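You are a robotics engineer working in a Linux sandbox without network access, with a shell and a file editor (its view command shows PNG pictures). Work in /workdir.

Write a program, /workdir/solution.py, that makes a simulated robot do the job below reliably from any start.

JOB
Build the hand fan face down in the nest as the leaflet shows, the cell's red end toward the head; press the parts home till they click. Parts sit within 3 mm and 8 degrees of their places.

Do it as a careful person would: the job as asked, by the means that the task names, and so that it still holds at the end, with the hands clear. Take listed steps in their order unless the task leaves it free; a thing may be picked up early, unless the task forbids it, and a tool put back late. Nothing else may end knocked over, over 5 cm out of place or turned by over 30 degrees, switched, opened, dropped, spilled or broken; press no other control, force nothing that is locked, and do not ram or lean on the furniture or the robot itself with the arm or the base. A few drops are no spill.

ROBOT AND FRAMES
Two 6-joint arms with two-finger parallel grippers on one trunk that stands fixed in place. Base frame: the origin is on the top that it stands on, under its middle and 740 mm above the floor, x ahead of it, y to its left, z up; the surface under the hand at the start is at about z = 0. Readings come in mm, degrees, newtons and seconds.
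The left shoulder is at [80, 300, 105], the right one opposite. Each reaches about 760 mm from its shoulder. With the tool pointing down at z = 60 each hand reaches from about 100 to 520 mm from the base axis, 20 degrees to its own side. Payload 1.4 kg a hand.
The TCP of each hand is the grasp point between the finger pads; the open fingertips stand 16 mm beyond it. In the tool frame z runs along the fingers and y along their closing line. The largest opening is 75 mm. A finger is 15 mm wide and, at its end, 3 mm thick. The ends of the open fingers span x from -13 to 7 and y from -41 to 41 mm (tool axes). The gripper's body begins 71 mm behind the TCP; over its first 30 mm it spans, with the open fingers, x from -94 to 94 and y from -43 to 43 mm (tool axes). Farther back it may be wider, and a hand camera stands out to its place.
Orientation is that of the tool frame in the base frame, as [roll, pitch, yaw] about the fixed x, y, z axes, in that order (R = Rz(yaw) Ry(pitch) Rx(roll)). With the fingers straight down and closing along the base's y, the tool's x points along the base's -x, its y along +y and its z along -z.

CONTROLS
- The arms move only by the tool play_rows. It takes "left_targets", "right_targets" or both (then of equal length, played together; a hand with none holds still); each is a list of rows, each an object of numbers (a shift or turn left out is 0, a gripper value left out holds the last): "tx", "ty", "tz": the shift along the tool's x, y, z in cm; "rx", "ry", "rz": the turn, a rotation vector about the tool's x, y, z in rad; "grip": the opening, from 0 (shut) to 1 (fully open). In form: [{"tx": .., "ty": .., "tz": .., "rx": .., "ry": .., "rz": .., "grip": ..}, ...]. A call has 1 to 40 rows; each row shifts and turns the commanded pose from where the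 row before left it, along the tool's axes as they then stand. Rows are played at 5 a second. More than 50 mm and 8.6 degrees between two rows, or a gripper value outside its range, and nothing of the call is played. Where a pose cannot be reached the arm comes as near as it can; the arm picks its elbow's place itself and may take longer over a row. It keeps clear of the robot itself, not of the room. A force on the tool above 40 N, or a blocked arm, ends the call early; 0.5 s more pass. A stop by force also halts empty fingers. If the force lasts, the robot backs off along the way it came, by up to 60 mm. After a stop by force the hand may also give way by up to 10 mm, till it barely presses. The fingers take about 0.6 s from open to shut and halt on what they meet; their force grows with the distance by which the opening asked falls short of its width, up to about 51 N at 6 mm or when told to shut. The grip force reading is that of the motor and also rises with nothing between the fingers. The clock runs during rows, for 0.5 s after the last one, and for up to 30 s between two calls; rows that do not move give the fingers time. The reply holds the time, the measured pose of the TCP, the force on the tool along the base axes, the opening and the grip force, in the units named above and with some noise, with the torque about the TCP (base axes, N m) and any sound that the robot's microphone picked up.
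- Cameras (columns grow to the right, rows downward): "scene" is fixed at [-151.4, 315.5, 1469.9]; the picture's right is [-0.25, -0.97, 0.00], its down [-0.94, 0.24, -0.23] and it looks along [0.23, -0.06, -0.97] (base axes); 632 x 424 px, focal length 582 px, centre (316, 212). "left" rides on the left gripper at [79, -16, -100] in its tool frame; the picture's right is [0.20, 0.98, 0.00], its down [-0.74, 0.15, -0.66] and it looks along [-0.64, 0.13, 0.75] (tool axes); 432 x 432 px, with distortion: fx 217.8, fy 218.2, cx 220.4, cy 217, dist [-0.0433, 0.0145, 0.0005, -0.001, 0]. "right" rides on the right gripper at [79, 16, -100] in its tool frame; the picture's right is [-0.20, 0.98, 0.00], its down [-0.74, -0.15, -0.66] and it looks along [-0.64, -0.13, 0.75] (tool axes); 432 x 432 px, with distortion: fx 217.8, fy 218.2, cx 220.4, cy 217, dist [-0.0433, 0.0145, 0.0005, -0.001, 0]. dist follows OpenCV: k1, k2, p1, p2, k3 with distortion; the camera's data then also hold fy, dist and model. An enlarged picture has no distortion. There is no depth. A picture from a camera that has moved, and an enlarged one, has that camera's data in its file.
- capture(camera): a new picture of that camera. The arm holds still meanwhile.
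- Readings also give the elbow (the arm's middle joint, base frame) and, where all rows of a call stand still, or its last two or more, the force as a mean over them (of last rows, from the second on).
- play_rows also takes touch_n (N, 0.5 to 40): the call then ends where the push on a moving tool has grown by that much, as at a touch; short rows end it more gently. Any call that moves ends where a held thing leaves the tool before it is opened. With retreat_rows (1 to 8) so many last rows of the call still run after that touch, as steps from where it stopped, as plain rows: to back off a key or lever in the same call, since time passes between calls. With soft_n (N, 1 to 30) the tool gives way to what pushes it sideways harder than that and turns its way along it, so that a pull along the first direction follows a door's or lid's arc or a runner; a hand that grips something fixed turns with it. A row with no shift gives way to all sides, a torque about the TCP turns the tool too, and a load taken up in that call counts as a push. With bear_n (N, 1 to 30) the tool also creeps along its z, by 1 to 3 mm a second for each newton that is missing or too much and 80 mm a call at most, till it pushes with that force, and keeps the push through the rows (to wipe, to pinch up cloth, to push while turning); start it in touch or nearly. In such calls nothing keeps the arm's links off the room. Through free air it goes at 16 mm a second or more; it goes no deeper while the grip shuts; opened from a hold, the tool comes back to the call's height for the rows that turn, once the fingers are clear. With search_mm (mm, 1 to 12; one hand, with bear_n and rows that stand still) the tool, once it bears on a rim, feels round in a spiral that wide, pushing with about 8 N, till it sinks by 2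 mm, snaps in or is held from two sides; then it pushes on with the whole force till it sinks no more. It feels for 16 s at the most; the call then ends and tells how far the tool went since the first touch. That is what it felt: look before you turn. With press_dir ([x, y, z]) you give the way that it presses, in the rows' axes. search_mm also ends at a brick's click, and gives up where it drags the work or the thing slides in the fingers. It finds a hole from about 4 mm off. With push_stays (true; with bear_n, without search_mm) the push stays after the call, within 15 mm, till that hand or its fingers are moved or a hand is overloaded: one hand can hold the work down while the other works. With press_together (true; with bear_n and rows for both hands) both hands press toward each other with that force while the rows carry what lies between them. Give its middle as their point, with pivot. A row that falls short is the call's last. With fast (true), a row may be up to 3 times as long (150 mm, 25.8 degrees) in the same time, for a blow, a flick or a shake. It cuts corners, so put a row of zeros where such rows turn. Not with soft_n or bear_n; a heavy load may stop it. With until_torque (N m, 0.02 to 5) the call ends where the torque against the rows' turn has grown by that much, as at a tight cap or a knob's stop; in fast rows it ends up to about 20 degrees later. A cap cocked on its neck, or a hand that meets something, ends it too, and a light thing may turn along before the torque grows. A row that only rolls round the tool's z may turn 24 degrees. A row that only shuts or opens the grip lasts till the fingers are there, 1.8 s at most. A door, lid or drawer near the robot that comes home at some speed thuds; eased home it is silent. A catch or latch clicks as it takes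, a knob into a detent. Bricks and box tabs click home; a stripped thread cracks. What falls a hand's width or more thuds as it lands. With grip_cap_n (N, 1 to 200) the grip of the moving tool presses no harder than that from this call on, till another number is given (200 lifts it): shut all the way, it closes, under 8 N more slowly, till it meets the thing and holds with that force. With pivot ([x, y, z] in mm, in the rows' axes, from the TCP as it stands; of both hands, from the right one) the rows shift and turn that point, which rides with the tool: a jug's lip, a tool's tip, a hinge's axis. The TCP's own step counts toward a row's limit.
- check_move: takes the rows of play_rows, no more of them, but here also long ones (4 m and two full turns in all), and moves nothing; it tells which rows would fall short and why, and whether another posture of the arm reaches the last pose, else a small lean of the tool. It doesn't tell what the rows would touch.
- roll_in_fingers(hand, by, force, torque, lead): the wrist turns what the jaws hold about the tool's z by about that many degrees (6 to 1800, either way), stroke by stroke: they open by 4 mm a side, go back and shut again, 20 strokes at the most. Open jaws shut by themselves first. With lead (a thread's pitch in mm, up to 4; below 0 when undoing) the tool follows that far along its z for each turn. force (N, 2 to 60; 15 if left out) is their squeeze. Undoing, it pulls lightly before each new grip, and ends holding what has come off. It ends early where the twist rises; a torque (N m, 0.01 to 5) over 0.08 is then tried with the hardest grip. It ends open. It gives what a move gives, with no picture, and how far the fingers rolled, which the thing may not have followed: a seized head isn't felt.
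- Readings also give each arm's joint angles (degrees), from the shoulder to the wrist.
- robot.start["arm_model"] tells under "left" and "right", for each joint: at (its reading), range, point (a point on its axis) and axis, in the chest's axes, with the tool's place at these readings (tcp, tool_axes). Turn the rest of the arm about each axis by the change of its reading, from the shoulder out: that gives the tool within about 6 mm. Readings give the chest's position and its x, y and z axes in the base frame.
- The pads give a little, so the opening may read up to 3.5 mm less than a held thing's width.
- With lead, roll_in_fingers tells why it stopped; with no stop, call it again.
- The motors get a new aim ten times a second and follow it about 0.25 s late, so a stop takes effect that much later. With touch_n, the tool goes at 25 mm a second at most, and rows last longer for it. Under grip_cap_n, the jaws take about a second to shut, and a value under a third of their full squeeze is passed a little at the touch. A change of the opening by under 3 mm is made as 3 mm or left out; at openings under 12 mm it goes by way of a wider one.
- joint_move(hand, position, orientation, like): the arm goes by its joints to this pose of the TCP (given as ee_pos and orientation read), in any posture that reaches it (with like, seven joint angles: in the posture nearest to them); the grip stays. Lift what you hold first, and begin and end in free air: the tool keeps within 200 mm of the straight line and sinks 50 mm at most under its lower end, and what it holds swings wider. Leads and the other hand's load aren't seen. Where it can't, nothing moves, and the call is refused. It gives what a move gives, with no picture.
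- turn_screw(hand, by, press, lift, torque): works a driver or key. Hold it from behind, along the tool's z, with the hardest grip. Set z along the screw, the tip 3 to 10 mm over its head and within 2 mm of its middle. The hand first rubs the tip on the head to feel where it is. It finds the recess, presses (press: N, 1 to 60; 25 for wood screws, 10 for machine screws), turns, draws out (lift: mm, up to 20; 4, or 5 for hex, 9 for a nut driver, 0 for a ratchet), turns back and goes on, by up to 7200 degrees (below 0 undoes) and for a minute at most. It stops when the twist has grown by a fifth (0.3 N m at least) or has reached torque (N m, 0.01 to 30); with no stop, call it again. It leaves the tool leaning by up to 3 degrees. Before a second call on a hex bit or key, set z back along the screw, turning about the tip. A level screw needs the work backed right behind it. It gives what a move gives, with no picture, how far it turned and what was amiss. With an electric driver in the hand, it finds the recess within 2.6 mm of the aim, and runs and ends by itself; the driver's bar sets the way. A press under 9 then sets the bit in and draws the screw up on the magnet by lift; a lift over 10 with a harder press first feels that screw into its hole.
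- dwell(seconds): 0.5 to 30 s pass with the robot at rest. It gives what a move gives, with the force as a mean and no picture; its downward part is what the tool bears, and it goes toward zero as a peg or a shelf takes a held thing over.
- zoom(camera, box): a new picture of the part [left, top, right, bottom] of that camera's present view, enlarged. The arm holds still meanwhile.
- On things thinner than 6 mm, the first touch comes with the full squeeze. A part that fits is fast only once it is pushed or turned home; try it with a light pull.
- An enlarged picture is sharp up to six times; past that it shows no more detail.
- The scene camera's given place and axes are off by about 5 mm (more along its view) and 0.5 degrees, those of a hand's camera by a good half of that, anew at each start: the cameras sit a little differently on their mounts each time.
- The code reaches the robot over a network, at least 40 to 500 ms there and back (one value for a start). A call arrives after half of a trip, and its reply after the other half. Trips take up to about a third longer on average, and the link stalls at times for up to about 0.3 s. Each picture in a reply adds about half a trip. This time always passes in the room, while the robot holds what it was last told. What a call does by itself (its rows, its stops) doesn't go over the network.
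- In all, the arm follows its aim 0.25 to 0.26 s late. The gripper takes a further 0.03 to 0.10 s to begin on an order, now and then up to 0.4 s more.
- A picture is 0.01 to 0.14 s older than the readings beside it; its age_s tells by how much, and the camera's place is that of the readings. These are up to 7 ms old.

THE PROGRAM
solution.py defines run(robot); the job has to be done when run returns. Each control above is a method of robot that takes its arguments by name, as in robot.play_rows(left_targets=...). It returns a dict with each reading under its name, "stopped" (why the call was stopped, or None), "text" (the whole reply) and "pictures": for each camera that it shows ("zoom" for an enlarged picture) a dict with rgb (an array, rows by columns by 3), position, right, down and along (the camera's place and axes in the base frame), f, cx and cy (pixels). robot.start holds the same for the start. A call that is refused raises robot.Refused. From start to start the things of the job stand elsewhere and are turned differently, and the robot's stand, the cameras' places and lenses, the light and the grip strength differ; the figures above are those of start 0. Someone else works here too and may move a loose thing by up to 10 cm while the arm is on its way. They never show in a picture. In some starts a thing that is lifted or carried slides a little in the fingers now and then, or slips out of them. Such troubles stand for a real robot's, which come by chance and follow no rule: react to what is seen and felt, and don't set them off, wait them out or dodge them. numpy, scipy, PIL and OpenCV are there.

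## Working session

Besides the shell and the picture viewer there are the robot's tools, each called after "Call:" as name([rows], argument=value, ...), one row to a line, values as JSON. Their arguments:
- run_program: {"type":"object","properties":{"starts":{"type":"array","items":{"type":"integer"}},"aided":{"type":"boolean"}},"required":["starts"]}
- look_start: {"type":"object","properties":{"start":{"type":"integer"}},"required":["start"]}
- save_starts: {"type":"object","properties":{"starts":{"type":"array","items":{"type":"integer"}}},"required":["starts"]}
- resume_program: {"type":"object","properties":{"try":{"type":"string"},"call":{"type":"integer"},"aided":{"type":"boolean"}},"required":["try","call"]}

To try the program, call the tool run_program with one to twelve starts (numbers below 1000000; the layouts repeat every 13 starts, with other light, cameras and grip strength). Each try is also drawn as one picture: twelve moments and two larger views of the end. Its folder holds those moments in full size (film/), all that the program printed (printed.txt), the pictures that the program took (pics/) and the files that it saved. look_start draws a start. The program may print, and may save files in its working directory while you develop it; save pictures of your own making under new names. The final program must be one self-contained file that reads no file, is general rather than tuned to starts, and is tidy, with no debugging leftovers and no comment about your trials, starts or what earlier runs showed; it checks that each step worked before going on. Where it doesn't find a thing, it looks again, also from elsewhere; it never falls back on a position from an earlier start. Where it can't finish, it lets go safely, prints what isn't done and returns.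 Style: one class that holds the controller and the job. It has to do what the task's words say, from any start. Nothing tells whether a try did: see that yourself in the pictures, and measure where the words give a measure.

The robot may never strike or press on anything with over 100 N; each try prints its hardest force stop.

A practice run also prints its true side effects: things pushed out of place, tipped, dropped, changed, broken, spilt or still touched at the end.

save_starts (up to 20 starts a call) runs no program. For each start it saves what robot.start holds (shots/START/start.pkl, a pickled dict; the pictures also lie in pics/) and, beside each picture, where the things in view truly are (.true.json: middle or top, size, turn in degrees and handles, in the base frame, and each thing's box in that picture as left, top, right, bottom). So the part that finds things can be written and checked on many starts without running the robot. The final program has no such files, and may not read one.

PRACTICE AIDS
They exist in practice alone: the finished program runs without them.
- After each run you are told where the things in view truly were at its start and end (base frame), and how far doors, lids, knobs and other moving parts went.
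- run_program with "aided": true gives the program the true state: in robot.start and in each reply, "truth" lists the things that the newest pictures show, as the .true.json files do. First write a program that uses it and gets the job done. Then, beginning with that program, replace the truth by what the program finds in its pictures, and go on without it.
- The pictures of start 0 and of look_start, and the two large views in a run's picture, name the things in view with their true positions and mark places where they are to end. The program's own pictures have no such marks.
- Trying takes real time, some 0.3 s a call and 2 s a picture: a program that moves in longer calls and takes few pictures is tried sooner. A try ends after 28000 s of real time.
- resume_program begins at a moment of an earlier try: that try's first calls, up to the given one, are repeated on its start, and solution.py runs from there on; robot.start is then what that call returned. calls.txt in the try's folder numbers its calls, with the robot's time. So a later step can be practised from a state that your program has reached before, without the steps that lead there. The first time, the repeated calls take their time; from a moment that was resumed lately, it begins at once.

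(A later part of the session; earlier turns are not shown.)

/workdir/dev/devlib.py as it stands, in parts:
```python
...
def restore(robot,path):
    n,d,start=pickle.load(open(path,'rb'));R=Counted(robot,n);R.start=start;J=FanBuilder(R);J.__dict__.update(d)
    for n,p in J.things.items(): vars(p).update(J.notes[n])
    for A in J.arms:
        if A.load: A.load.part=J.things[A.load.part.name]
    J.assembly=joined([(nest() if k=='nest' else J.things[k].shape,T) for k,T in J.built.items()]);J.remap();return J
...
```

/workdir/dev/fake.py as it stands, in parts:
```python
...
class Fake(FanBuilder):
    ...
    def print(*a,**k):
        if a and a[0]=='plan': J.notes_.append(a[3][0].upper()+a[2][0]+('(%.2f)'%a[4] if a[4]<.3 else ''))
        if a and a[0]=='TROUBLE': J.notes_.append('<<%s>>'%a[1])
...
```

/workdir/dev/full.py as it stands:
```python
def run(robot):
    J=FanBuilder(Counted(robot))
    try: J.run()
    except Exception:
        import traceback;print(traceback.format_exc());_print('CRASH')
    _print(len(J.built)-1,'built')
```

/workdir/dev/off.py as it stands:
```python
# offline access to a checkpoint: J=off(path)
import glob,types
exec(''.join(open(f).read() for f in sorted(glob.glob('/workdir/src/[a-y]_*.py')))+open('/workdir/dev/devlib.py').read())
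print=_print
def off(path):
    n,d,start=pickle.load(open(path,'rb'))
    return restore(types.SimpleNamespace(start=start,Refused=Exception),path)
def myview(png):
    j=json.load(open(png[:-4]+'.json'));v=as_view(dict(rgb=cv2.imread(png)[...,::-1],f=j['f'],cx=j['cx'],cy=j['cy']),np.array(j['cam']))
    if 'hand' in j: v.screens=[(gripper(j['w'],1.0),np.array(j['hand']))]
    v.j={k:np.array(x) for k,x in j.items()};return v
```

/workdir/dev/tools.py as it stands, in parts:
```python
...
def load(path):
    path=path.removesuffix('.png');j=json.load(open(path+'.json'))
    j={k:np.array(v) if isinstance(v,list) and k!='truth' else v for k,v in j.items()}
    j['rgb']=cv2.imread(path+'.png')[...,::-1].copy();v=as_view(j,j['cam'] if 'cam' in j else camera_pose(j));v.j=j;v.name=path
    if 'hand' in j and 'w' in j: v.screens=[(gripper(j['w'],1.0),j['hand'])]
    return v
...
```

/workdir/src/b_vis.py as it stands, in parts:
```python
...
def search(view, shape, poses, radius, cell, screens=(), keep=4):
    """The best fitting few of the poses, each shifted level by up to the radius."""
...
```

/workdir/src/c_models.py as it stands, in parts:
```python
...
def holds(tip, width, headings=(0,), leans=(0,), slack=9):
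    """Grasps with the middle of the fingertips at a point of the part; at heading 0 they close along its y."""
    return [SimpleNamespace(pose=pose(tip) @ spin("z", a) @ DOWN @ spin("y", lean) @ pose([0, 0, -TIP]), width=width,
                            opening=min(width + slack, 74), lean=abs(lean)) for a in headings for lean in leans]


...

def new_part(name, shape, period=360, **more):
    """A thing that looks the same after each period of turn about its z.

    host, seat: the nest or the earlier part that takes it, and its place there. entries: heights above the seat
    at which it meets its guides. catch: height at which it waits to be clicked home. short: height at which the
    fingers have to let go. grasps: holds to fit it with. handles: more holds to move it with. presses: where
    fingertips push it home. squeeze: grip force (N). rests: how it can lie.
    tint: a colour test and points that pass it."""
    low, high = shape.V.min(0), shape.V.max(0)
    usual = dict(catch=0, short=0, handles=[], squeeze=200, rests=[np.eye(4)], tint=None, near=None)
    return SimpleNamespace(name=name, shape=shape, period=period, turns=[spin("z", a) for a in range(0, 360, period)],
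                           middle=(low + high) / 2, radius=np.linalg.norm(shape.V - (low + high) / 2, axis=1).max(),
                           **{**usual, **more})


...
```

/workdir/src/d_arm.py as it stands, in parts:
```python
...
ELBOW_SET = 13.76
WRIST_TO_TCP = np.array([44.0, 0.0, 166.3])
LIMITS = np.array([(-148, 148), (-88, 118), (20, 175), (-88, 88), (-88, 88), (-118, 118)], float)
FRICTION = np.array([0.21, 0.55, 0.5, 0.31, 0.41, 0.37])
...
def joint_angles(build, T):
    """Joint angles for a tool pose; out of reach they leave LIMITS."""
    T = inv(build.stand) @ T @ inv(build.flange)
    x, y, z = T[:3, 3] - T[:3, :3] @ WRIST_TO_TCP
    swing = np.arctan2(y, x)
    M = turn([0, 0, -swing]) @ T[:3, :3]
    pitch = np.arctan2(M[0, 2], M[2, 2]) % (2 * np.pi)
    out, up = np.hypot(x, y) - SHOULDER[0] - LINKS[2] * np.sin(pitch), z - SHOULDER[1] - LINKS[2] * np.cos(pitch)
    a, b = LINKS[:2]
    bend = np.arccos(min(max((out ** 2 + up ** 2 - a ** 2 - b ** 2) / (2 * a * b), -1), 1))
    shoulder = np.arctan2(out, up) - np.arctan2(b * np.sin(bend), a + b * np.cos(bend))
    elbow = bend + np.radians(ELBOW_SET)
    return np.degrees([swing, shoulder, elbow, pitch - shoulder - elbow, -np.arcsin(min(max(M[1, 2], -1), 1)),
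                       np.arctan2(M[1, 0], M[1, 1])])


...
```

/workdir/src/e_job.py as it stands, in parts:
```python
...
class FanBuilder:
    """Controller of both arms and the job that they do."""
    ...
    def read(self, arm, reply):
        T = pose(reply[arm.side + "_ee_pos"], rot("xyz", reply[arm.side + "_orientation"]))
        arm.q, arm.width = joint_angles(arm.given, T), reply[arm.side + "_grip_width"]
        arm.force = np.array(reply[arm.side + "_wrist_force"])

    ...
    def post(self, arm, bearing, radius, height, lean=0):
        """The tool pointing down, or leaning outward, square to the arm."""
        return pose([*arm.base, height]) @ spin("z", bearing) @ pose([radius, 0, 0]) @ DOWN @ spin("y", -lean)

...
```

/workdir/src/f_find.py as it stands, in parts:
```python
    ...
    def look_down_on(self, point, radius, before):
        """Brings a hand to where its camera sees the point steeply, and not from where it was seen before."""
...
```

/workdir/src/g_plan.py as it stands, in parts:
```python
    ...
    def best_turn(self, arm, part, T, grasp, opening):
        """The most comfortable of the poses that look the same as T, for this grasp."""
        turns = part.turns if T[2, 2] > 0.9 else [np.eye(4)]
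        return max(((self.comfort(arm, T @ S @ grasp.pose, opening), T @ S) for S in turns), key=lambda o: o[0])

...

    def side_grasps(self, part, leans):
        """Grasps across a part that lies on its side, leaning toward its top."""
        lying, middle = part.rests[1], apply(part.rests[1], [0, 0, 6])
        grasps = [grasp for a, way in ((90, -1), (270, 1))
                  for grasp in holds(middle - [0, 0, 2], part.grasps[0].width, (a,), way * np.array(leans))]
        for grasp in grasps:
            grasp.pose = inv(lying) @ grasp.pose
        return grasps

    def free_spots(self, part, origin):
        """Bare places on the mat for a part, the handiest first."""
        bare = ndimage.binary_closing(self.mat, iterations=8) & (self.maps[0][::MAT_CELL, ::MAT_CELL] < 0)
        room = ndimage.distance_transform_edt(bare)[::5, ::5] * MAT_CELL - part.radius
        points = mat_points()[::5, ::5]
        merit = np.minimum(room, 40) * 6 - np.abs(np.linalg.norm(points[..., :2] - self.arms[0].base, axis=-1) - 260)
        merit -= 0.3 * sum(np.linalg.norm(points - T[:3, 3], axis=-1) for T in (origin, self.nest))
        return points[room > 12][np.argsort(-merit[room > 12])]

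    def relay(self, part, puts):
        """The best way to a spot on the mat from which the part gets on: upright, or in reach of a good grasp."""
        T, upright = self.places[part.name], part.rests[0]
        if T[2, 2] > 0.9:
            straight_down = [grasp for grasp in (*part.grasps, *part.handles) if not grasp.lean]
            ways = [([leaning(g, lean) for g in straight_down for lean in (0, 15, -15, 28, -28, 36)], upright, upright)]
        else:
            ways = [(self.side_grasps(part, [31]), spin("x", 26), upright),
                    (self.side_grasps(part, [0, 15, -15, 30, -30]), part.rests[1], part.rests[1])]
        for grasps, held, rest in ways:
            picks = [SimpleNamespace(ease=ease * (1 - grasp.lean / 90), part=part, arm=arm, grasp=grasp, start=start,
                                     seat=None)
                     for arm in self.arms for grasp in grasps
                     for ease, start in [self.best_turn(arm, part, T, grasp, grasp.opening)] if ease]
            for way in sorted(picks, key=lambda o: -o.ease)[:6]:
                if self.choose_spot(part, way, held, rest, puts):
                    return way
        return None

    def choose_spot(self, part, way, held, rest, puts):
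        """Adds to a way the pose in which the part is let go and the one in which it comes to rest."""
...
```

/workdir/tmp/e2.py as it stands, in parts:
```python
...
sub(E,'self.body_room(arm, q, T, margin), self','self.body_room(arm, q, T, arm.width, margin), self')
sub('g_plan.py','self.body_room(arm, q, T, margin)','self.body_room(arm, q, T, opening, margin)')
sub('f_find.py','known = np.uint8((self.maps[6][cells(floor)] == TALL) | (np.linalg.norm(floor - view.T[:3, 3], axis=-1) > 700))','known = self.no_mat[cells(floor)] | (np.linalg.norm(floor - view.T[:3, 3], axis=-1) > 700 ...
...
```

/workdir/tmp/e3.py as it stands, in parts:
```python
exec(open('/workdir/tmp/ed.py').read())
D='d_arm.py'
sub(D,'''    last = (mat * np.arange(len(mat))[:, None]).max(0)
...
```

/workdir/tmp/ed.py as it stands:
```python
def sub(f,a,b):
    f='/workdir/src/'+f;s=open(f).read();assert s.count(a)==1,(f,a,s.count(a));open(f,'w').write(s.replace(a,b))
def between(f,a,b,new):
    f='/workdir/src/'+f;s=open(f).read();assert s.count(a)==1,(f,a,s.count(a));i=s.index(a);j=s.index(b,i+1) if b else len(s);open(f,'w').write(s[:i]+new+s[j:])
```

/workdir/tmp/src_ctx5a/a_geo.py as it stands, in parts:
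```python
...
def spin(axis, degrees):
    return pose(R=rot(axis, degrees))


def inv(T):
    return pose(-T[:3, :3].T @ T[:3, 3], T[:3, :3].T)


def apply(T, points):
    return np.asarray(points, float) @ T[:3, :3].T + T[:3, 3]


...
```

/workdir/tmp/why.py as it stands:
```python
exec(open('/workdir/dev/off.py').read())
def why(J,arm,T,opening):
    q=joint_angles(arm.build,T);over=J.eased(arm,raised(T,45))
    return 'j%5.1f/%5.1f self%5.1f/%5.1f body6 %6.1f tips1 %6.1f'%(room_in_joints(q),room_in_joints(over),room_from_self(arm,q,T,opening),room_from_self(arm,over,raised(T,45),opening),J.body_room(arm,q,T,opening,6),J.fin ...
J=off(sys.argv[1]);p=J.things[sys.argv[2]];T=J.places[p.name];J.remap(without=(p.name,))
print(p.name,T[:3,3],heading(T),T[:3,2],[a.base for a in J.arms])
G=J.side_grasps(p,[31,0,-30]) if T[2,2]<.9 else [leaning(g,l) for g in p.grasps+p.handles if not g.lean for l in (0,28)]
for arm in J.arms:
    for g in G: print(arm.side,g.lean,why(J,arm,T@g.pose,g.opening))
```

View /workdir/tmp/m.png

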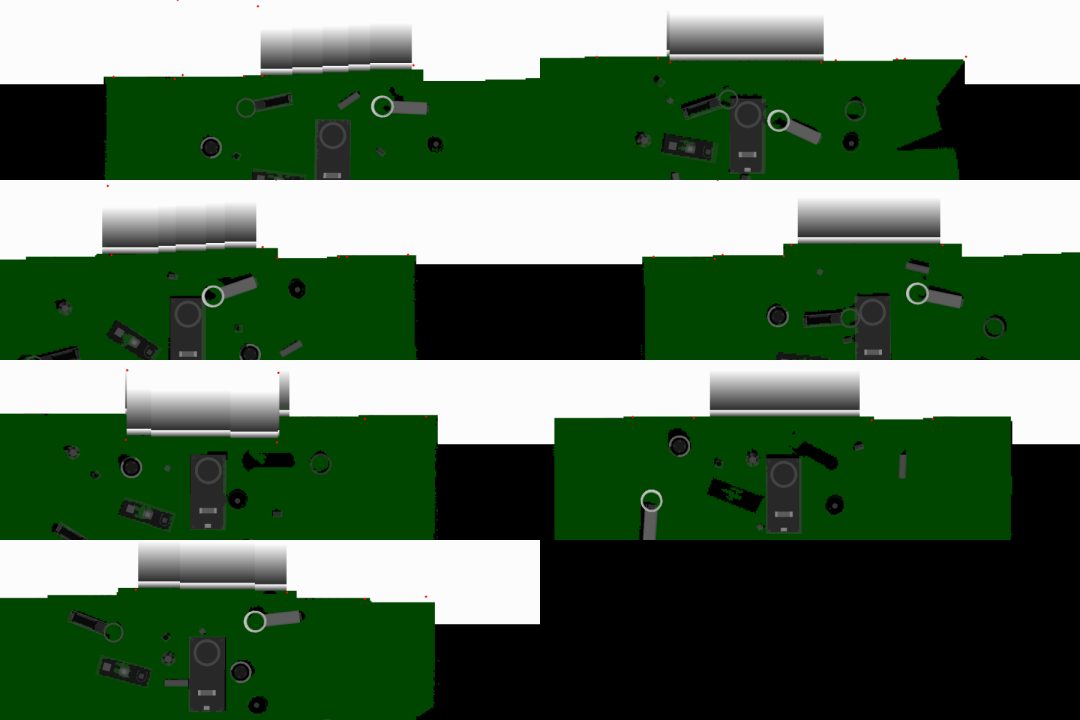

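```bash
cd /workdir && cat > tmp/e4.py <<'EOF'
exec(open('/workdir/tmp/ed.py').read())
G='g_plan.py'
between(G,'    def side_grasps','    def free_spots','''    def side_grasps(self, part, leans, places=(6,)):
        """Grasps across a part that lies on its side, at these places along it and leaning toward its top."""
        lying = part.rests[1]
        grasps = [grasp for a, way in ((90, -1), (270, 1)) for z in places
                  for grasp in holds(apply(lying, [0, 0, z]) - [0, 0, 2], part.grasps[0].width, (a,),
                                     way * np.array(leans))]
        for grasp in grasps:
            grasp.pose = inv(lying) @ grasp.pose
        return grasps

''')
between(G,'            ways = [(self.side_grasps(part, [31])','        return None','''            ways = [(self.side_grasps(part, [31]), spin("x", 26), upright),
                    (self.side_grasps(part, [0, 15, -15, 30, -30], (6, 10, 3)), part.rests[1], part.rests[1])]
        for grasps, held, rest in ways + [([narrowed(g) for g in grasps], held, rest) for grasps, held, rest in ways]:
            picks = [SimpleNamespace(ease=ease * (1 - grasp.lean / 90), part=part, arm=arm, grasp=grasp, start=start,
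                                     seat=None)
                     for arm in self.arms for grasp in grasps
                     for ease, start in [self.best_turn(arm, part, T, grasp, grasp.opening)] if ease]
            for way in sorted(picks, key=lambda o: -o.ease)[:6]:
                if self.choose_spot(part, way, held, rest, puts):
                    return way
''')
sub('c_models.py','''def new_part(''','''def narrowed(grasp):
    """The grasp for a tight spot."""
    return SimpleNamespace(**{**vars(grasp), "opening": grasp.width + 4})


def new_part(''')
EOF
python3 tmp/e4.py; (python3 dev/fake.py tmp/start{3,14,18,8}/cp*.pk 0 1 2 3 4 5 > tmp/f1.txt &  python3 dev/fake.py tmp/start{13,15,17}/cp*.pk 0 1 2 3 4 5 6 7 > tmp/f2.txt; wait); cat tmp/f[12].txt | python3 -c "
import sys,re
for l in sys.stdin:
    p=l.split(' | ');print(' '.join(l.split()[:4]),[x[-150:] for x in p if re.search('<<|LIMIT|None|\(0',x)])"
```

```text
start3 0 cpu 13 []
start3 1 cpu 18 ['start3 1 cpu 18 housing:Dl detour12:3/0s detour12:3/0s LIMIT[-70.  64.  14.  84.   0. 110.]', 'tile:Dr detour12:4/8s LIMIT[-70.  64.  14.  84.   0. 111.] detour12:3/0s']
start3 2 cpu 26 ['start3 2 cpu 26 housing:Dl detour12:3/0s LIMIT[-70.  64.  14.  84.   0. 110.]', 'tile:Dr detour12:4/8s LIMIT[-70.  64.  14.  84.   0. 111.] detour12:3/0s']
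start3 3 cpu 20 ['motor:Rl(0.25) Dr detour12:4/2s']
start3 4 cpu 13 []
start3 5 cpu 24 ['start3 5 cpu 24 housing:Dl(0.19) detour12:3/0s detour12:3/2s detour12:3/0s LIMIT[-70.  64.  14.  84.   0. 110.]', 'tile:Dr detour12:3/9s LIMIT[-70.  64.  14.  84.   0. 111.] detour12:3/0s', 'motor:Rl(0.27) Rr detour12:3/1s Dr']
start14 0 cpu 31 []
start14 1 cpu 16 []
start14 2 cpu 22 []
start14 3 cpu 10 []
start14 4 cpu 12 ['r:<<no grasp reaches the motor>> <<no grasp reaches the motor>> <<no grasp reaches the motor>> <<no grasp reaches the motor>> FAIL at [442.  23.] r471']
start14 5 cpu 15 ['motor:Rl(0.26) detour12:4/2s detour12:3/0s Rr detour12:3/2s Dr']
start18 0 cpu 11 []
start18 1 cpu 8 []
start18 2 cpu 14 []
start18 3 cpu 8 []
start18 4 cpu 9 []
start18 5 cpu 14 ['motor:Rl(0.23) detour12:3/0s detour12:3/0s Dl']
start8 0 cpu 10 ['start8 0 cpu 10 housing:Dl(0.23)']
start8 1 cpu 12 ['ches the heat sink>> <<no grasp reaches the heat sink>> <<no grasp reaches the heat sink>> <<no grasp reaches the heat sink>> FAIL at [448. 414.] r405']
start8 2 cpu 9 []
start8 3 cpu 10 []
start8 4 cpu 12 []
start8 5 cpu 10 ['grille:Dl detour12:3/0s LIMIT[-64.  65.  14.  84.   1. -94.] detour12:4/0s']
start13 0 cpu 16 ['grille:Dl detour12:3/0s LIMIT[-57.  65.  14.  84.  -0.  63.] detour12:4/0s']
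start13 1 cpu 12 []
start13 2 cpu 17 []
start13 3 cpu 12 []
start13 4 cpu 12 []
start13 5 cpu 12 ['rotor:Dl(0.28) detour12:4/1s detour12:3/0s', 'cell:Dl detour12:3/0s LIMIT[-70.  65.  14.  84.   0.  46.] detour12:3/0s']
start13 6 cpu 10 ['grille:Dl detour12:3/0s LIMIT[-57.  65.  14.  84.  -0.  52.] detour12:4/0s']
start13 7 cpu 20 []
start15 0 cpu 16 []
start15 1 cpu 12 []
start15 2 cpu 11 ['ring:Dl detour12:3/0s LIMIT[-54.  65.  14.  84.   0. -95.] detour12:3/0s\n']
start15 3 cpu 13 []
start15 4 cpu 12 []
start15 5 cpu 14 []
start15 6 cpu 11 []
start15 7 cpu 9 ['cell:<<no grasp reaches the cell>> <<no grasp reaches the cell>> <<no grasp reaches the cell>> <<no grasp reaches the cell>> FAIL at [66. 81.] r219']
start17 0 cpu 12 []
start17 1 cpu 14 ['clamp:Dr(0.29) detour12:4/1s detour12:3/0s']
start17 2 cpu 17 []
start17 3 cpu 9 []
start17 4 cpu 14 ['clamp:Dr(0.22) detour12:4/3s detour12:3/0s']
start17 5 cpu 11 []
start17 6 cpu 11 []
start17 7 cpu 11 []<string>:4: SyntaxWarning: invalid escape sequence '\('
```

```bash
cd /workdir && cat > tmp/e5.py <<'EOF'
exec(open('/workdir/tmp/ed.py').read())
D='d_arm.py'
sub(D,'(20, 175)','(22, 175)')
sub(D,'''"""Joint angles for a tool pose; out of reach they leave LIMITS."""''','''"""Joint angles for a tool pose; out of reach they touch or leave LIMITS."""''')
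sub(D,'''    bend = np.arccos(min(max((out ** 2 + up ** 2 - a ** 2 - b ** 2) / (2 * a * b), -1), 1))
''','''    bend = np.arccos(min(max((out ** 2 + up ** 2 - a ** 2 - b ** 2) / (2 * a * b), -1), 1))
    bend = max(bend, np.radians(LIMITS[2, 0] - ELBOW_SET))
''')
EOF
python3 tmp/e5.py; python3 dev/fake.py tmp/start3/cp*.pk 1 | cut -c1-300; ./mk dev/full.py
```

```text
start3 1 cpu 18 housing:Dl detour12:3/0s detour12:3/0s LIMIT[-70.  62.  22.  96.   0. 111.] | tile:Dr detour12:4/8s detour12:3/0s | sink:Dr | motor:Rl Dr detour12:3/0s | rotor:Dr detour12:3/0s detour12:3/0s | frame:Dr | board:Dr | cell:Dr | clamp:Dr | loop:Dr | shell:Dr | grille:Dr | ring:Dr detour1
built
```

Call:
run_program(starts=[13,14,15,16,17,18,19,20])

```text
start 13: the program ran to its end; ended at 196 s after 109 calls; force stops 0; side effects: none; picture: runs/033_start13/film.png
truly, at the start (base frame, mm): front housing middle [170.0, 53.0, 13.0], turned 150.0 degrees; ceramic cooler tile middle [232.0, 416.0, 16.0], turned -123.0 degrees; round grille middle [347.0, -78.0, 6.0], turned -148.0 degrees; copper heat sink middle [240.0, 85.0, 5.0], turned -90.0 degrees; small rotor middle [300.0, 564.0, 8.0], turned 158.0 degrees; bare frame middle [156.0, 598.0, 9.0], turned 15.0 degrees; driver board middle [204.0, 374.0, 19.0], turned -123.0 degrees; banded cell middle [186.0, -61.0, 9.0], turned -150.0 degrees; cell clamp middle [383.0, 266.0, 6.0], turned -99.0 degrees; wire loop middle [176.0, 332.0, 16.0], turned -123.0 degrees; open back shell middle [348.0, 109.0, 17.0], turned 19.0 degrees; trim ring middle [9.0, 130.0, 5.0], turned -63.0 degrees; hand fan leaflet middle [548.0, 235.0, 133.0], turned -87.0 degrees; carton of trim rings middle [549.0, -295.0, 55.0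], turned -88.0 degrees; parts pallet middle [204.0, 374.0, 8.0], turned -123.0 degrees; carton of rotors middle [543.0, -105.0, 85.0], turned -89.0 degrees
truly, at the end (base frame, mm): front housing middle [170.0, 53.0, 13.0], turned 150.0 degrees; ceramic cooler tile middle [232.0, 416.0, 16.0], turned -123.0 degrees; round grille middle [347.0, -78.0, 6.0], turned -148.0 degrees; copper heat sink middle [240.0, 85.0, 5.0], turned -90.0 degrees; small rotor middle [300.0, 564.0, 8.0], turned 158.0 degrees; bare frame middle [156.0, 598.0, 9.0], turned 15.0 degrees; driver board middle [204.0, 374.0, 19.0], turned -123.0 degrees; banded cell middle [186.0, -61.0, 9.0], turned -150.0 degrees; cell clamp middle [383.0, 266.0, 6.0], turned -99.0 degrees; wire loop middle [176.0, 332.0, 16.0], turned -123.0 degrees; open back shell middle [348.0, 109.0, 17.0], turned 19.0 degrees; trim ring middle [9.0, 130.0, 5.0], turned -63.0 degrees; parts pallet middle [204.0, 374.0, 8.0], turned -123.0 degrees; carton of drums middle [543.0, -525.0, 55.0], turned -92.0 degrees; ring motor middle [258.0, -890.0, 9.0], turned -90.0 degrees; carton of back shells middle [549.0, 555.0, 70.0], turned -91.0 degrees
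0 built

start 14: the program ran to its end; ended at 268 s after 156 calls; force stops 0; side effects: hf plate is still touched; picture: runs/033_start14/film.png
truly, at the start (base frame, mm): front housing middle [273.0, 90.0, 13.0], turned 67.0 degrees; ceramic cooler tile middle [145.0, 71.0, 16.0], turned -98.0 degrees; round grille middle [126.0, -474.0, 6.0], turned -7.0 degrees; copper heat sink middle [19.0, -120.0, 5.0], turned -89.0 degrees; small motor middle [401.0, -26.0, 8.0], turned 152.0 degrees; small rotor middle [121.0, 194.0, 8.0], turned -113.0 degrees; bare frame middle [264.0, -62.0, 9.0], turned -177.0 degrees; driver board middle [138.0, 22.0, 19.0], turned -98.0 degrees; banded cell middle [403.0, -300.0, 9.0], turned 166.0 degrees; cell clamp middle [205.0, -106.0, 6.0], turned 104.0 degrees; wire loop middle [130.0, -28.0, 16.0], turned -98.0 degrees; open back shell middle [324.0, -346.0, 17.0], turned -13.0 degrees; trim ring middle [236.0, -511.0, 5.0], turned 38.0 degrees; carton of front housings middle [543.0, 345.0, 55.0], turned -92.0 degrees; carton of back shells middle [549.0, 155.0, 70.0], turned -91.0 degrees; hand fan leaflet middle [564.0, -159.0, 133.0], turned -90.0 degrees
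truly, at the end (base frame, mm): front housing middle [283.0, -176.0, 23.0], turned -90.0 degrees; ceramic cooler tile middle [280.0, -171.0, 36.0], turned -180.0 degrees; round grille middle [126.0, -474.0, 6.0], turned -7.0 degrees; copper heat sink middle [19.0, -120.0, 5.0], turned -89.0 degrees; small motor middle [401.0, -26.0, 8.0], turned 152.0 degrees; small rotor middle [121.0, 194.0, 8.0], turned -113.0 degrees; bare frame middle [264.0, -62.0, 9.0], turned -177.0 degrees; driver board middle [138.0, 22.0, 19.0], turned -98.0 degrees; banded cell middle [403.0, -300.0, 9.0], turned 166.0 degrees; cell clamp middle [205.0, -106.0, 6.0], turned 104.0 degrees; wire loop middle [130.0, -28.0, 16.0], turned -98.0 degrees; open back shell middle [324.0, -346.0, 17.0], turned -13.0 degrees; trim ring middle [236.0, -511.0, 5.0], turned 38.0 degrees; parts pallet middle [138.0, 22.0, 8.0], turned -98.0 degrees; hand fan leaflet middle [564.0, -159.0, 133.0], turned -90.0 degrees; carton of back shells middle [549.0, 155.0, 70.0], turned -91.0 degrees
CRASH
1 built

start 15: the program ran to its end; ended at 290 s after 164 calls; force stops 0; side effects: hf plate is still touched; picture: runs/033_start15/film.png
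truly, at the start (base frame, mm): front housing middle [341.0, 389.0, 13.0], turned 106.0 degrees; ceramic cooler tile middle [225.0, 390.0, 16.0], turned -108.0 degrees; round grille middle [252.0, 92.0, 6.0], turned -128.0 degrees; copper heat sink middle [318.0, 485.0, 5.0], turned 26.0 degrees; small motor middle [343.0, 288.0, 8.0], turned 60.0 degrees; small rotor middle [380.0, 551.0, 8.0], turned -149.0 degrees; bare frame middle [132.0, 525.0, 9.0], turned 148.0 degrees; driver board middle [210.0, 342.0, 19.0], turned -108.0 degrees; banded cell middle [128.0, 80.0, 9.0], turned 13.0 degrees; cell clamp middle [212.0, -17.0, 6.0], turned 92.0 degrees; wire loop middle [194.0, 295.0, 16.0], turned -108.0 degrees; open back shell middle [352.0, 11.0, 17.0], turned 5.0 degrees; trim ring middle [352.0, -136.0, 5.0], turned 7.0 degrees; hand fan leaflet middle [521.0, 188.0, 133.0], turned -91.0 degrees; carton of trim rings middle [599.0, -345.0, 55.0], turned -88.0 degrees; parts pallet middle [210.0, 342.0, 8.0], turned -108.0 degrees
truly, at the end (base frame, mm): front housing middle [333.0, 175.0, 23.0], turned -90.0 degrees; ceramic cooler tile middle [333.0, 174.0, 33.0], turned -91.0 degrees; copper heat sink middle [318.0, 485.0, 5.0], turned 26.0 degrees; small motor middle [343.0, 288.0, 8.0], turned 60.0 degrees; small rotor middle [380.0, 551.0, 8.0], turned -149.0 degrees; bare frame middle [132.0, 525.0, 9.0], turned 148.0 degrees; driver board middle [210.0, 342.0, 19.0], turned -108.0 degrees; banded cell middle [128.0, 80.0, 9.0], turned 13.0 degrees; wire loop middle [194.0, 295.0, 16.0], turned -108.0 degrees; trim ring middle [352.0, -136.0, 5.0], turned 7.0 degrees; hand fan leaflet middle [521.0, 188.0, 133.0], turned -91.0 degrees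; parts pallet middle [210.0, 342.0, 8.0], turned -108.0 degrees; carton of rotors middle [593.0, -155.0, 85.0], turned -89.0 degrees; carton of back shells middle [599.0, 505.0, 70.0], turned -91.0 degrees
CRASH
1 built

start 16: the program ran to its end; ended at 195 s after 148 calls; force stops 0; side effects: hf plate is still touched; picture: runs/033_start16/film.png
truly, at the start (base frame, mm): front housing middle [244.0, 163.0, 13.0], turned -133.0 degrees; ceramic cooler tile middle [159.0, 25.0, 16.0], turned -97.0 degrees; round grille middle [261.0, -462.0, 6.0], turned -124.0 degrees; copper heat sink middle [221.0, 91.0, 5.0], turned 69.0 degrees; small motor middle [30.0, 94.0, 8.0], turned 12.0 degrees; small rotor middle [94.0, 150.0, 8.0], turned -131.0 degrees; bare frame middle [365.0, 14.0, 9.0], turned 13.0 degrees; driver board middle [153.0, -25.0, 19.0], turned -97.0 degrees; banded cell middle [380.0, -218.0, 9.0], turned -144.0 degrees; cell clamp middle [237.0, -306.0, 6.0], turned -132.0 degrees; wire loop middle [146.0, -75.0, 16.0], turned -97.0 degrees; open back shell middle [363.0, -361.0, 17.0], turned -2.0 degrees; trim ring middle [122.0, -544.0, 5.0], turned 36.0 degrees; carton of front housings middle [543.0, 345.0, 55.0], turned -92.0 degrees; hand fan leaflet middle [550.0, -183.0, 133.0], turned -86.0 degrees; carton of back shells middle [549.0, 155.0, 70.0], turned -91.0 degrees
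truly, at the end (base frame, mm): front housing middle [283.0, -176.0, 23.0], turned -90.0 degrees; ceramic cooler tile middle [280.0, -176.0, 36.0], turned 180.0 degrees; copper heat sink middle [221.0, 91.0, 5.0], turned 69.0 degrees; small motor middle [30.0, 94.0, 8.0], turned 12.0 degrees; small rotor middle [94.0, 150.0, 8.0], turned -131.0 degrees; bare frame middle [365.0, 14.0, 9.0], turned 13.0 degrees; driver board middle [153.0, -25.0, 19.0], turned -97.0 degrees; banded cell middle [380.0, -218.0, 9.0], turned -144.0 degrees; cell clamp middle [237.0, -306.0, 6.0], turned -132.0 degrees; wire loop middle [146.0, -75.0, 16.0], turned -97.0 degrees; open back shell middle [363.0, -361.0, 17.0], turned -2.0 degrees; trim ring middle [122.0, -544.0, 5.0], turned 36.0 degrees; parts pallet middle [153.0, -25.0, 8.0], turned -97.0 degrees; hand fan leaflet middle [550.0, -183.0, 133.0], turned -86.0 degrees; carton of rotors middle [543.0, -505.0, 85.0], turned -89.0 degrees; carton of back shells middle [549.0, 155.0, 70.0], turned -91.0 degrees
CRASH
1 built

start 17: the program ran to its end; ended at 230 s after 159 calls; force stops 0; side effects: hf plate is still touched; picture: runs/033_start17/film.png
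truly, at the start (base frame, mm): front housing middle [407.0, 360.0, 13.0], turned -135.0 degrees; ceramic cooler tile middle [287.0, 256.0, 16.0], turned -111.0 degrees; round grille middle [244.0, -67.0, 6.0], turned 102.0 degrees; copper heat sink middle [362.0, 254.0, 5.0], turned 164.0 degrees; small motor middle [183.0, 139.0, 8.0], turned -59.0 degrees; small rotor middle [375.0, 161.0, 8.0], turned -95.0 degrees; bare frame middle [169.0, 447.0, 9.0], turned 87.0 degrees; driver board middle [269.0, 209.0, 19.0], turned -111.0 degrees; banded cell middle [353.0, -254.0, 9.0], turned 88.0 degrees; cell clamp middle [406.0, -132.0, 6.0], turned -76.0 degrees; wire loop middle [251.0, 163.0, 16.0], turned -111.0 degrees; open back shell middle [385.0, -4.0, 17.0], turned -26.0 degrees; trim ring middle [84.0, -76.0, 5.0], turned 68.0 degrees; parts pallet middle [269.0, 209.0, 8.0], turned -111.0 degrees; carton of rotors middle [593.0, -255.0, 85.0], turned -89.0 degrees; carton of back shells middle [599.0, 405.0, 70.0], turned -91.0 degrees
truly, at the end (base frame, mm): front housing middle [333.0, 76.0, 23.0], turned -90.0 degrees; ceramic cooler tile middle [331.0, 74.0, 34.0], turned -91.0 degrees; round grille middle [244.0, -67.0, 6.0], turned 102.0 degrees; copper heat sink middle [362.0, 254.0, 5.0], turned 164.0 degrees; small motor middle [183.0, 139.0, 8.0], turned -59.0 degrees; small rotor middle [375.0, 161.0, 8.0], turned -95.0 degrees; bare frame middle [169.0, 447.0, 9.0], turned 87.0 degrees; driver board middle [269.0, 209.0, 19.0], turned -111.0 degrees; banded cell middle [353.0, -254.0, 9.0], turned 88.0 degrees; cell clamp middle [406.0, -132.0, 6.0], turned -76.0 degrees; wire loop middle [251.0, 163.0, 16.0], turned -111.0 degrees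; open back shell middle [385.0, -4.0, 17.0], turned -26.0 degrees; trim ring middle [84.0, -76.0, 5.0], turned 68.0 degrees; parts pallet middle [269.0, 209.0, 8.0], turned -111.0 degrees; hand fan leaflet middle [585.0, 77.0, 133.0], turned -90.0 degrees; carton of rotors middle [593.0, -255.0, 85.0], turned -89.0 degrees
CRASH
1 built

start 18: the program ran to its end; ended at 206 s after 145 calls; force stops 0; side effects: hf plate is still touched; picture: runs/033_start18/film.png
truly, at the start (base frame, mm): front housing middle [280.0, 80.0, 13.0], turned -155.0 degrees; ceramic cooler tile middle [292.0, 454.0, 16.0], turned -105.0 degrees; round grille middle [188.0, 36.0, 6.0], turned -30.0 degrees; copper heat sink middle [375.0, 290.0, 5.0], turned -134.0 degrees; small motor middle [396.0, 190.0, 8.0], turned 122.0 degrees; small rotor middle [316.0, 284.0, 8.0], turned -62.0 degrees; bare frame middle [407.0, 482.0, 9.0], turned 159.0 degrees; driver board middle [280.0, 406.0, 19.0], turned -105.0 degrees; banded cell middle [249.0, 261.0, 9.0], turned 0.0 degrees; cell clamp middle [35.0, 129.0, 6.0], turned 171.0 degrees; wire loop middle [266.0, 358.0, 16.0], turned -105.0 degrees; open back shell middle [425.0, -9.0, 17.0], turned 7.0 degrees; trim ring middle [118.0, -157.0, 5.0], turned 151.0 degrees; parts pallet middle [280.0, 406.0, 8.0], turned -105.0 degrees; carton of trim rings middle [599.0, -345.0, 55.0], turned -88.0 degrees; hand fan leaflet middle [604.0, 160.0, 133.0], turned -91.0 degrees
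truly, at the end (base frame, mm): front housing middle [333.0, 176.0, 23.0], turned -88.0 degrees; ceramic cooler tile middle [330.0, 175.0, 33.0], turned -178.0 degrees; round grille middle [188.0, 36.0, 6.0], turned -30.0 degrees; copper heat sink middle [375.0, 290.0, 5.0], turned -134.0 degrees; small motor middle [396.0, 190.0, 8.0], turned 122.0 degrees; small rotor middle [316.0, 284.0, 8.0], turned -62.0 degrees; bare frame middle [407.0, 482.0, 9.0], turned 159.0 degrees; driver board middle [280.0, 406.0, 19.0], turned -105.0 degrees; banded cell middle [249.0, 261.0, 9.0], turned 0.0 degrees; cell clamp middle [35.0, 129.0, 6.0], turned 171.0 degrees; wire loop middle [266.0, 358.0, 16.0], turned -105.0 degrees; open back shell middle [425.0, -9.0, 17.0], turned 7.0 degrees; trim ring middle [118.0, -157.0, 5.0], turned 151.0 degrees; parts pallet middle [280.0, 406.0, 8.0], turned -105.0 degrees; hand fan leaflet middle [604.0, 160.0, 133.0], turned -91.0 degrees; carton of rotors middle [593.0, -155.0, 85.0], turned -89.0 degrees
CRASH
1 built

start 19: the program ran to its end; ended at 1126 s after 565 calls; force stops 0; side effects: none; picture: runs/033_start19/film.png
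truly, at the start (base frame, mm): front housing middle [52.0, 450.0, 13.0], turned 28.0 degrees; ceramic cooler tile middle [292.0, 411.0, 16.0], turned -106.0 degrees; round grille middle [96.0, 81.0, 6.0], turned -5.0 degrees; copper heat sink middle [397.0, 285.0, 5.0], turned 141.0 degrees; small motor middle [153.0, 247.0, 8.0], turned -16.0 degrees; small rotor middle [192.0, 500.0, 8.0], turned -48.0 degrees; bare frame middle [237.0, 26.0, 9.0], turned -159.0 degrees; driver board middle [278.0, 363.0, 19.0], turned -106.0 degrees; banded cell middle [114.0, 187.0, 9.0], turned -114.0 degrees; cell clamp middle [119.0, -80.0, 6.0], turned -72.0 degrees; wire loop middle [263.0, 315.0, 16.0], turned -106.0 degrees; open back shell middle [400.0, 26.0, 17.0], turned 9.0 degrees; trim ring middle [253.0, -127.0, 5.0], turned -68.0 degrees; parts pallet middle [278.0, 363.0, 8.0], turned -106.0 degrees; carton of trim rings middle [599.0, -345.0, 55.0], turned -88.0 degrees; hand fan leaflet middle [586.0, 170.0, 133.0], turned -86.0 degrees
truly, at the end (base frame, mm): front housing middle [334.0, 175.0, 23.0], turned -97.0 degrees; ceramic cooler tile middle [292.0, 411.0, 16.0], turned -106.0 degrees; round grille middle [96.0, 81.0, 6.0], turned -5.0 degrees; copper heat sink middle [397.0, 285.0, 5.0], turned 141.0 degrees; small motor middle [153.0, 247.0, 8.0], turned -16.0 degrees; small rotor middle [192.0, 500.0, 8.0], turned -48.0 degrees; bare frame middle [237.0, 26.0, 9.0], turned -159.0 degrees; driver board middle [278.0, 363.0, 19.0], turned -106.0 degrees; banded cell middle [114.0, 187.0, 9.0], turned -114.0 degrees; cell clamp middle [119.0, -80.0, 6.0], turned -72.0 degrees; wire loop middle [263.0, 315.0, 16.0], turned -106.0 degrees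; open back shell middle [400.0, 26.0, 17.0], turned 9.0 degrees; trim ring middle [253.0, -127.0, 5.0], turned -68.0 degrees; parts pallet middle [278.0, 363.0, 8.0], turned -106.0 degrees
0 built

start 20: the program ran to its end; ended at 196 s after 153 calls; force stops 0; side effects: hf plate is still touched; picture: runs/033_start20/film.png
truly, at the start (base frame, mm): front housing middle [421.0, 240.0, 13.0], turned -33.0 degrees; ceramic cooler tile middle [189.0, 441.0, 16.0], turned -74.0 degrees; round grille middle [195.0, 95.0, 6.0], turned -89.0 degrees; copper heat sink middle [307.0, 85.0, 5.0], turned -11.0 degrees; small motor middle [84.0, 151.0, 8.0], turned 99.0 degrees; small rotor middle [281.0, 558.0, 8.0], turned -63.0 degrees; bare frame middle [362.0, 401.0, 9.0], turned 118.0 degrees; driver board middle [202.0, 393.0, 19.0], turned -74.0 degrees; banded cell middle [25.0, 151.0, 9.0], turned -158.0 degrees; cell clamp middle [229.0, -147.0, 6.0], turned 178.0 degrees; wire loop middle [215.0, 345.0, 16.0], turned -74.0 degrees; open back shell middle [392.0, 49.0, 17.0], turned 12.0 degrees; trim ring middle [277.0, -28.0, 5.0], turned 143.0 degrees; carton of trim rings middle [599.0, -345.0, 55.0], turned -88.0 degrees; hand fan leaflet middle [587.0, 169.0, 133.0], turned -92.0 degrees; carton of rotors middle [593.0, -155.0, 85.0], turned -89.0 degrees
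truly, at the end (base frame, mm): front housing middle [333.0, 176.0, 23.0], turned -89.0 degrees; ceramic cooler tile middle [331.0, 174.0, 33.0], turned -90.0 degrees; round grille middle [195.0, 95.0, 6.0], turned -89.0 degrees; copper heat sink middle [307.0, 85.0, 5.0], turned -11.0 degrees; small motor middle [84.0, 151.0, 8.0], turned 99.0 degrees; small rotor middle [281.0, 558.0, 8.0], turned -63.0 degrees; bare frame middle [362.0, 401.0, 9.0], turned 118.0 degrees; driver board middle [202.0, 393.0, 19.0], turned -74.0 degrees; banded cell middle [25.0, 151.0, 9.0], turned -158.0 degrees; cell clamp middle [229.0, -147.0, 6.0], turned 178.0 degrees; wire loop middle [215.0, 345.0, 16.0], turned -74.0 degrees; open back shell middle [392.0, 49.0, 17.0], turned 12.0 degrees; trim ring middle [277.0, -28.0, 5.0], turned 143.0 degrees; hand fan leaflet middle [587.0, 169.0, 133.0], turned -92.0 degrees; parts pallet middle [202.0, 393.0, 8.0], turned -74.0 degrees; carton of rotors middle [593.0, -155.0, 85.0], turned -89.0 degrees
CRASH
1 built
```

```bash
cd /workdir; tail -8 runs/033_start14/log.txt; python3 dev/sm.py runs/033_start13 runs/033_start19; grep -v settle runs/033_start19/log.txt | sed -n '/over front/,$p' | head -60 | cut -c1-170
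```

```text
  File "solution.py", line 1694, in insert
    self.checkpoint("over " + part.name) #D
    ~~~~~~~~~~~~~~~^^^^^^^^^^^^^^^^^^^^^
  File "solution.py", line 1888, in checkpoint
    pickle.dump((self.robot.n,d,self.robot.start),open('cp_%04d_%s.pk'%(self.robot.n,name.replace(' ','_')),'wb'));print('== checkpoint',self.robot.n,name,'t %.0f cpu %.0f'%(time.time()-T0,time.process_time()))
    ~~~~~~~~~~~^^^^^^^^^^^^^^^^^^^^^^^^^^^^^^^^^^^^^^^^^^^^^^^^^^^^^^^^^^^^^^^^^^^^^^^^^^^^^^^^^^^^^^^^^^^^^^^^^^^
_pickle.PicklingError: Can't pickle <function pale at 0x7f568a2194e0>: import of module '<run_path>' failed

## runs/033_start13  t 121 cpu 15
ready@51: | !!Stopped: no free way for the left arm. !!Not built in: front housing, cooler tile, heat sink, motor, rotor, frame, driver board, cell, cell clamp, wire loop, bac
## runs/033_start19  t 1147 cpu 123
ready@51: | surveyed@106: | Dl {#118 stopped in row 24 (left hand): the held thing left the tool; the commanded pose is now the measured one stopped in row 24 (left hand): the held t} <<the front housing slipped out of the fingers>> <<the front housing is not to be seen>> Rl(0.38) nosight <<the front housing is no longer where it was>> Rl nosight <<the front housing is no longer where it was>> <<the front housing is not to be seen>> <<the front housing is not to be seen>> <<the front housing is not to be seen>> <<the front housing is not to be seen>> !!Stopped: the front housing is not to be seen. !!Not built in: front housing, cooler tile, heat sink, motor, rotor, frame, driver board, cell, cell clamp, wire loop, bac
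```

```bash
cd /workdir && grep -v "settle" runs/033_start13/log.txt | cut -c1-150 | head -120
```

```text
nest guess [279.09 229.38   3.27] -89.83 0.7
mount left [-3.12  3.22  3.46 -0.   -0.   -0.  ] 0.63
left errors [ 0.01 -0.27 -0.7   2.69 -0.88 -0.22] flange [-2.68 -0.05 -1.74] stand [ 60.1  299.9   -8.09] sights 8
mount right [ 1.98 -1.97 -2.62 -0.   -0.    0.  ] 0.62
right errors [ 0.27  0.75 -0.32  0.8  -0.63  0.48] flange [ 0.54 -0.15 -2.41] stand [  59.84 -301.85    0.14] sights 16
== checkpoint 51 ready t 121 cpu 15
  blob [188.49 -62.19   8.  ] 29.0
    cell 0.76 1.00 0.92 z-0.5
found cell [182.16 -60.     0.  ] -150 2.22
  blob [165.88  47.73   8.  ] 39.9
    front housing 0.55 1.00 0.99 z-0.5
found front housing [164.89  54.91   0.  ] 150 2.05
  blob [380.35 270.73   8.  ] 16.0
    cell clamp 0.64 1.00 0.99 z-1.8
found cell clamp [376.05 269.33   0.  ] 81 2.13
  blob [236.56  87.91   8.  ] 14.2
    heat sink 0.52 1.00 0.87 z-0.2
    motor 0.44 0.79 0.98 z0.1
found heat sink [233.47  87.88   0.  ] 0 1.95
  blob [348.56 110.98   8.  ] 73.6
    back shell 0.59 1.00 0.89 z0.1
found back shell [325.19 161.04  14.7 ] 19 2.04
  blob [185.   367.16   8.  ] 73.3
    pallet 0.63 1.00 0.87 z0.5
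found pallet [196.55 375.77   0.  ] 57 2.06
  pedestal [('cooler tile', 0.0), ('driver board', 0.0), ('wire loop', 0.69)]
  pedestal [('cooler tile', 0.44), ('driver board', 0.62)]
  pedestal [('cooler tile', 0.87)]
  blob [291.82 570.83   8.  ] 20.5
    rotor 0.63 1.00 0.97 z0.8
found rotor [290.79 568.1    0.  ] -4 2.12
  blob [103.85 465.35   8.  ] 8.9
    motor 0.64 1.00 0.50 z-0.1
found motor [100.64 452.89   7.6 ] 156 1.89
  blob [147.03 601.04   8.  ] 69.1
    frame 0.64 1.00 0.93 z1.5
found frame [132.69 653.36   0.  ] 16 2.1
  blob [343.26 -71.17   8.  ] 30.3
    grille 0.68 1.00 0.92 z1.2
found grille [344.44 -75.93   0.  ] 0 2.14
doubt [  0.84 126.84   8.  ] 42.36
Stopped: no free way for the left arm.
Not built in: front housing, cooler tile, heat sink, motor, rotor, frame, driver board, cell, cell clamp, wire loop, back shell, grille, trim ring.
```

```bash
cd /workdir && grep -v "settle" runs/033_start19/log.txt | sed -n '/surveyed/,$p' | cut -c1-330 | head -30; sed -n 108,122p runs/033_start19/calls.txt | cut -c1-200; grep -h "left the tool" runs/0*/log.txt | cut -c1-100
```

```text
== checkpoint 106 surveyed t 244 cpu 32
plan front housing left direct 0.95 0
  sight [-0.72  0.57 -0.12  0.13  0.29 -0.05] 0.53 r 151.4 free z -0.07
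  grip 57.7 59 off [0.24 0.18 0.06] [-0.37  1.18 -0.53]
  in hand [-0.21  0.08 -0.34  0.05 -0.08  0.02] 0.43 280.62 0.47 335.16 
  #118 stopped in row 24 (left hand): the held thing left the tool; the commanded pose is now the measured one stopped in row 24 (left hand): the held thing left the tool; the commanded pose is now the measured one
TROUBLE the front housing slipped out of the fingers
== checkpoint 118 trouble t 280 cpu 33
doubt [332.92 170.61   8.  ] 50
doubt [412.92 170.61   8.  ] 50
doubt [332.92 250.61   8.  ] 50
doubt [252.92 170.61   8.  ] 50
doubt [332.92  90.61   8.  ] 50
  blob [391.63 168.84   8.  ] 26.7
    wire loop 0.43 0.27 1.00 z0.1
  blob [389.24 162.64   8.  ] 18.4
    wire loop 0.44 0.13 1.00 z0.4
  blob [385.82 155.67   8.  ] 23.3
    wire loop 0.49 0.72 0.98 z0.0
  blob [ 80.86 385.74   8.  ] 22.5
  blob [387.07 172.91   8.  ] 12.4
    cooler tile 0.46 0.70 1.00 z0.1
    wire loop 0.43 0.85 0.98 z-0.0
doubt [387.55 174.36   8.  ] 30.82
doubt [389.24 162.64   8.  ] 18.36
doubt [ 79.48 391.33   8.  ] 20.39
doubt [ 17.78 -58.47   8.  ] 25.99
doubt [  5.42 -62.47   8.  ] 45.83
  blob [ -1.6  159.44   8.  ] 116.0
  blob [  75.5  -225.23    8.  ] 33.3
108 201.9 s play_rows
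109 202.3 s zoom
110 204.2 s play_rows
111 205.6 s play_rows
112 207.3 s play_rows
113 208.8 s play_rows
114 210.1 s play_rows
115 212.2 s play_rows
116 214.0 s play_rows
117 214.5 s zoom
118 221.2 s play_rows
119 222.6 s play_rows
120 225.4 s play_rows
121 225.9 s zoom
122 227.5 s play_rows
  #320 stopped in row 9 (left hand): the held thing left the tool; the commanded pose is now the mea
  #118 stopped in row 24 (left hand): the held thing left the tool; the commanded pose is now the me
```

View /workdir/runs/033_start19/film.png

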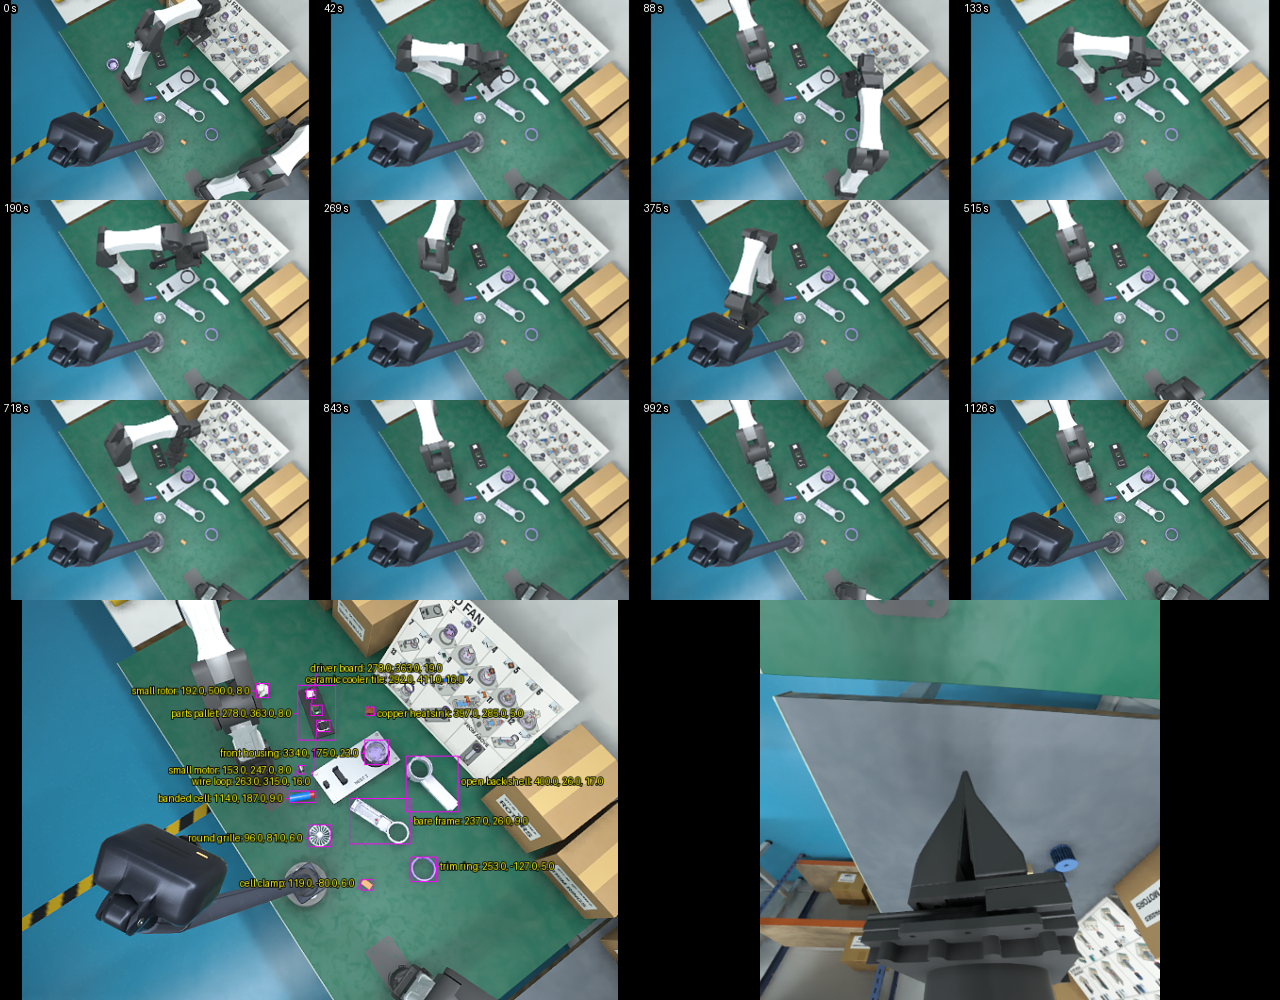

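```bash
cd /workdir && python3 - <<'EOF'
s=open('dev/devlib.py').read()
s=s.replace("""    pickle.dump((self.robot.n,d,""","""    d['arms']=[SimpleNamespace(**vars(A)|dict(load=A.load and SimpleNamespace(**vars(A.load)|dict(part=SimpleNamespace(name=A.load.part.name),arm=None)))) for A in self.arms];d['nest_sights']=[]
    pickle.dump((self.robot.n,d,""")
s=s.replace("if A.load: A.load.part=J.things[A.load.part.name]","if A.load: A.load.part=J.things[A.load.part.name];A.load.arm=A")
s=s.replace("        import traceback","        import traceback")
open('dev/devlib.py','w').write(s)
EOF
cat > tmp/t.py <<'EOF'
exec(open('/workdir/dev/fake.py').read().split("if __name__")[0])
J=off('tmp/start13/'+[f for f in os.listdir('tmp/start13') if f.startswith('cp')][0]);J.__class__=Fake;J.notes_=[]
arm=J.arms[0];print(arm.side)
for k in range(12):
    arm.q=joint_angles(arm.build,J.post(arm,-60,250,220,24))-arm.errors;arm.parked=False;J.arms[1].parked=True
    J.notes_=[]
    r0=J.route
    def route(arm,goal,m):
        global G;G=goal;return FanBuilder.route(J,arm,goal,m)
    J.route=route
    try: J.look_down_on(np.array([.84,126.84,8]),42,[]);print('ok',G[:3,3],J.notes_)
    except RuntimeError as e: print(e,G[:3,3],joint_angles(arm.build,G),J.notes_)
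EOF
python3 tmp/t.py
```

```text
left
ok [-10.75 114.76 136.81] ['detour12:3/0s']
ok [ 48.34 112.45 124.26] []
ok [ 34.08 107.3  133.21] []
ok [-32.59 146.19 112.79] ['detour12:3/0s']
ok [ 48.76 108.32 109.82] []
ok [ 22.46 113.59 179.55] []
ok [ -2.83 152.23 143.83] ['detour12:4/0s']
ok [ 49.52 119.41 120.  ] []
ok [-25.07 136.11 148.38] ['detour12:4/0s']
ok [ 77.43 146.22  99.32] []
ok [ 76.06 139.1  124.93] []
ok [ 47.56  95.68 112.21] []
```

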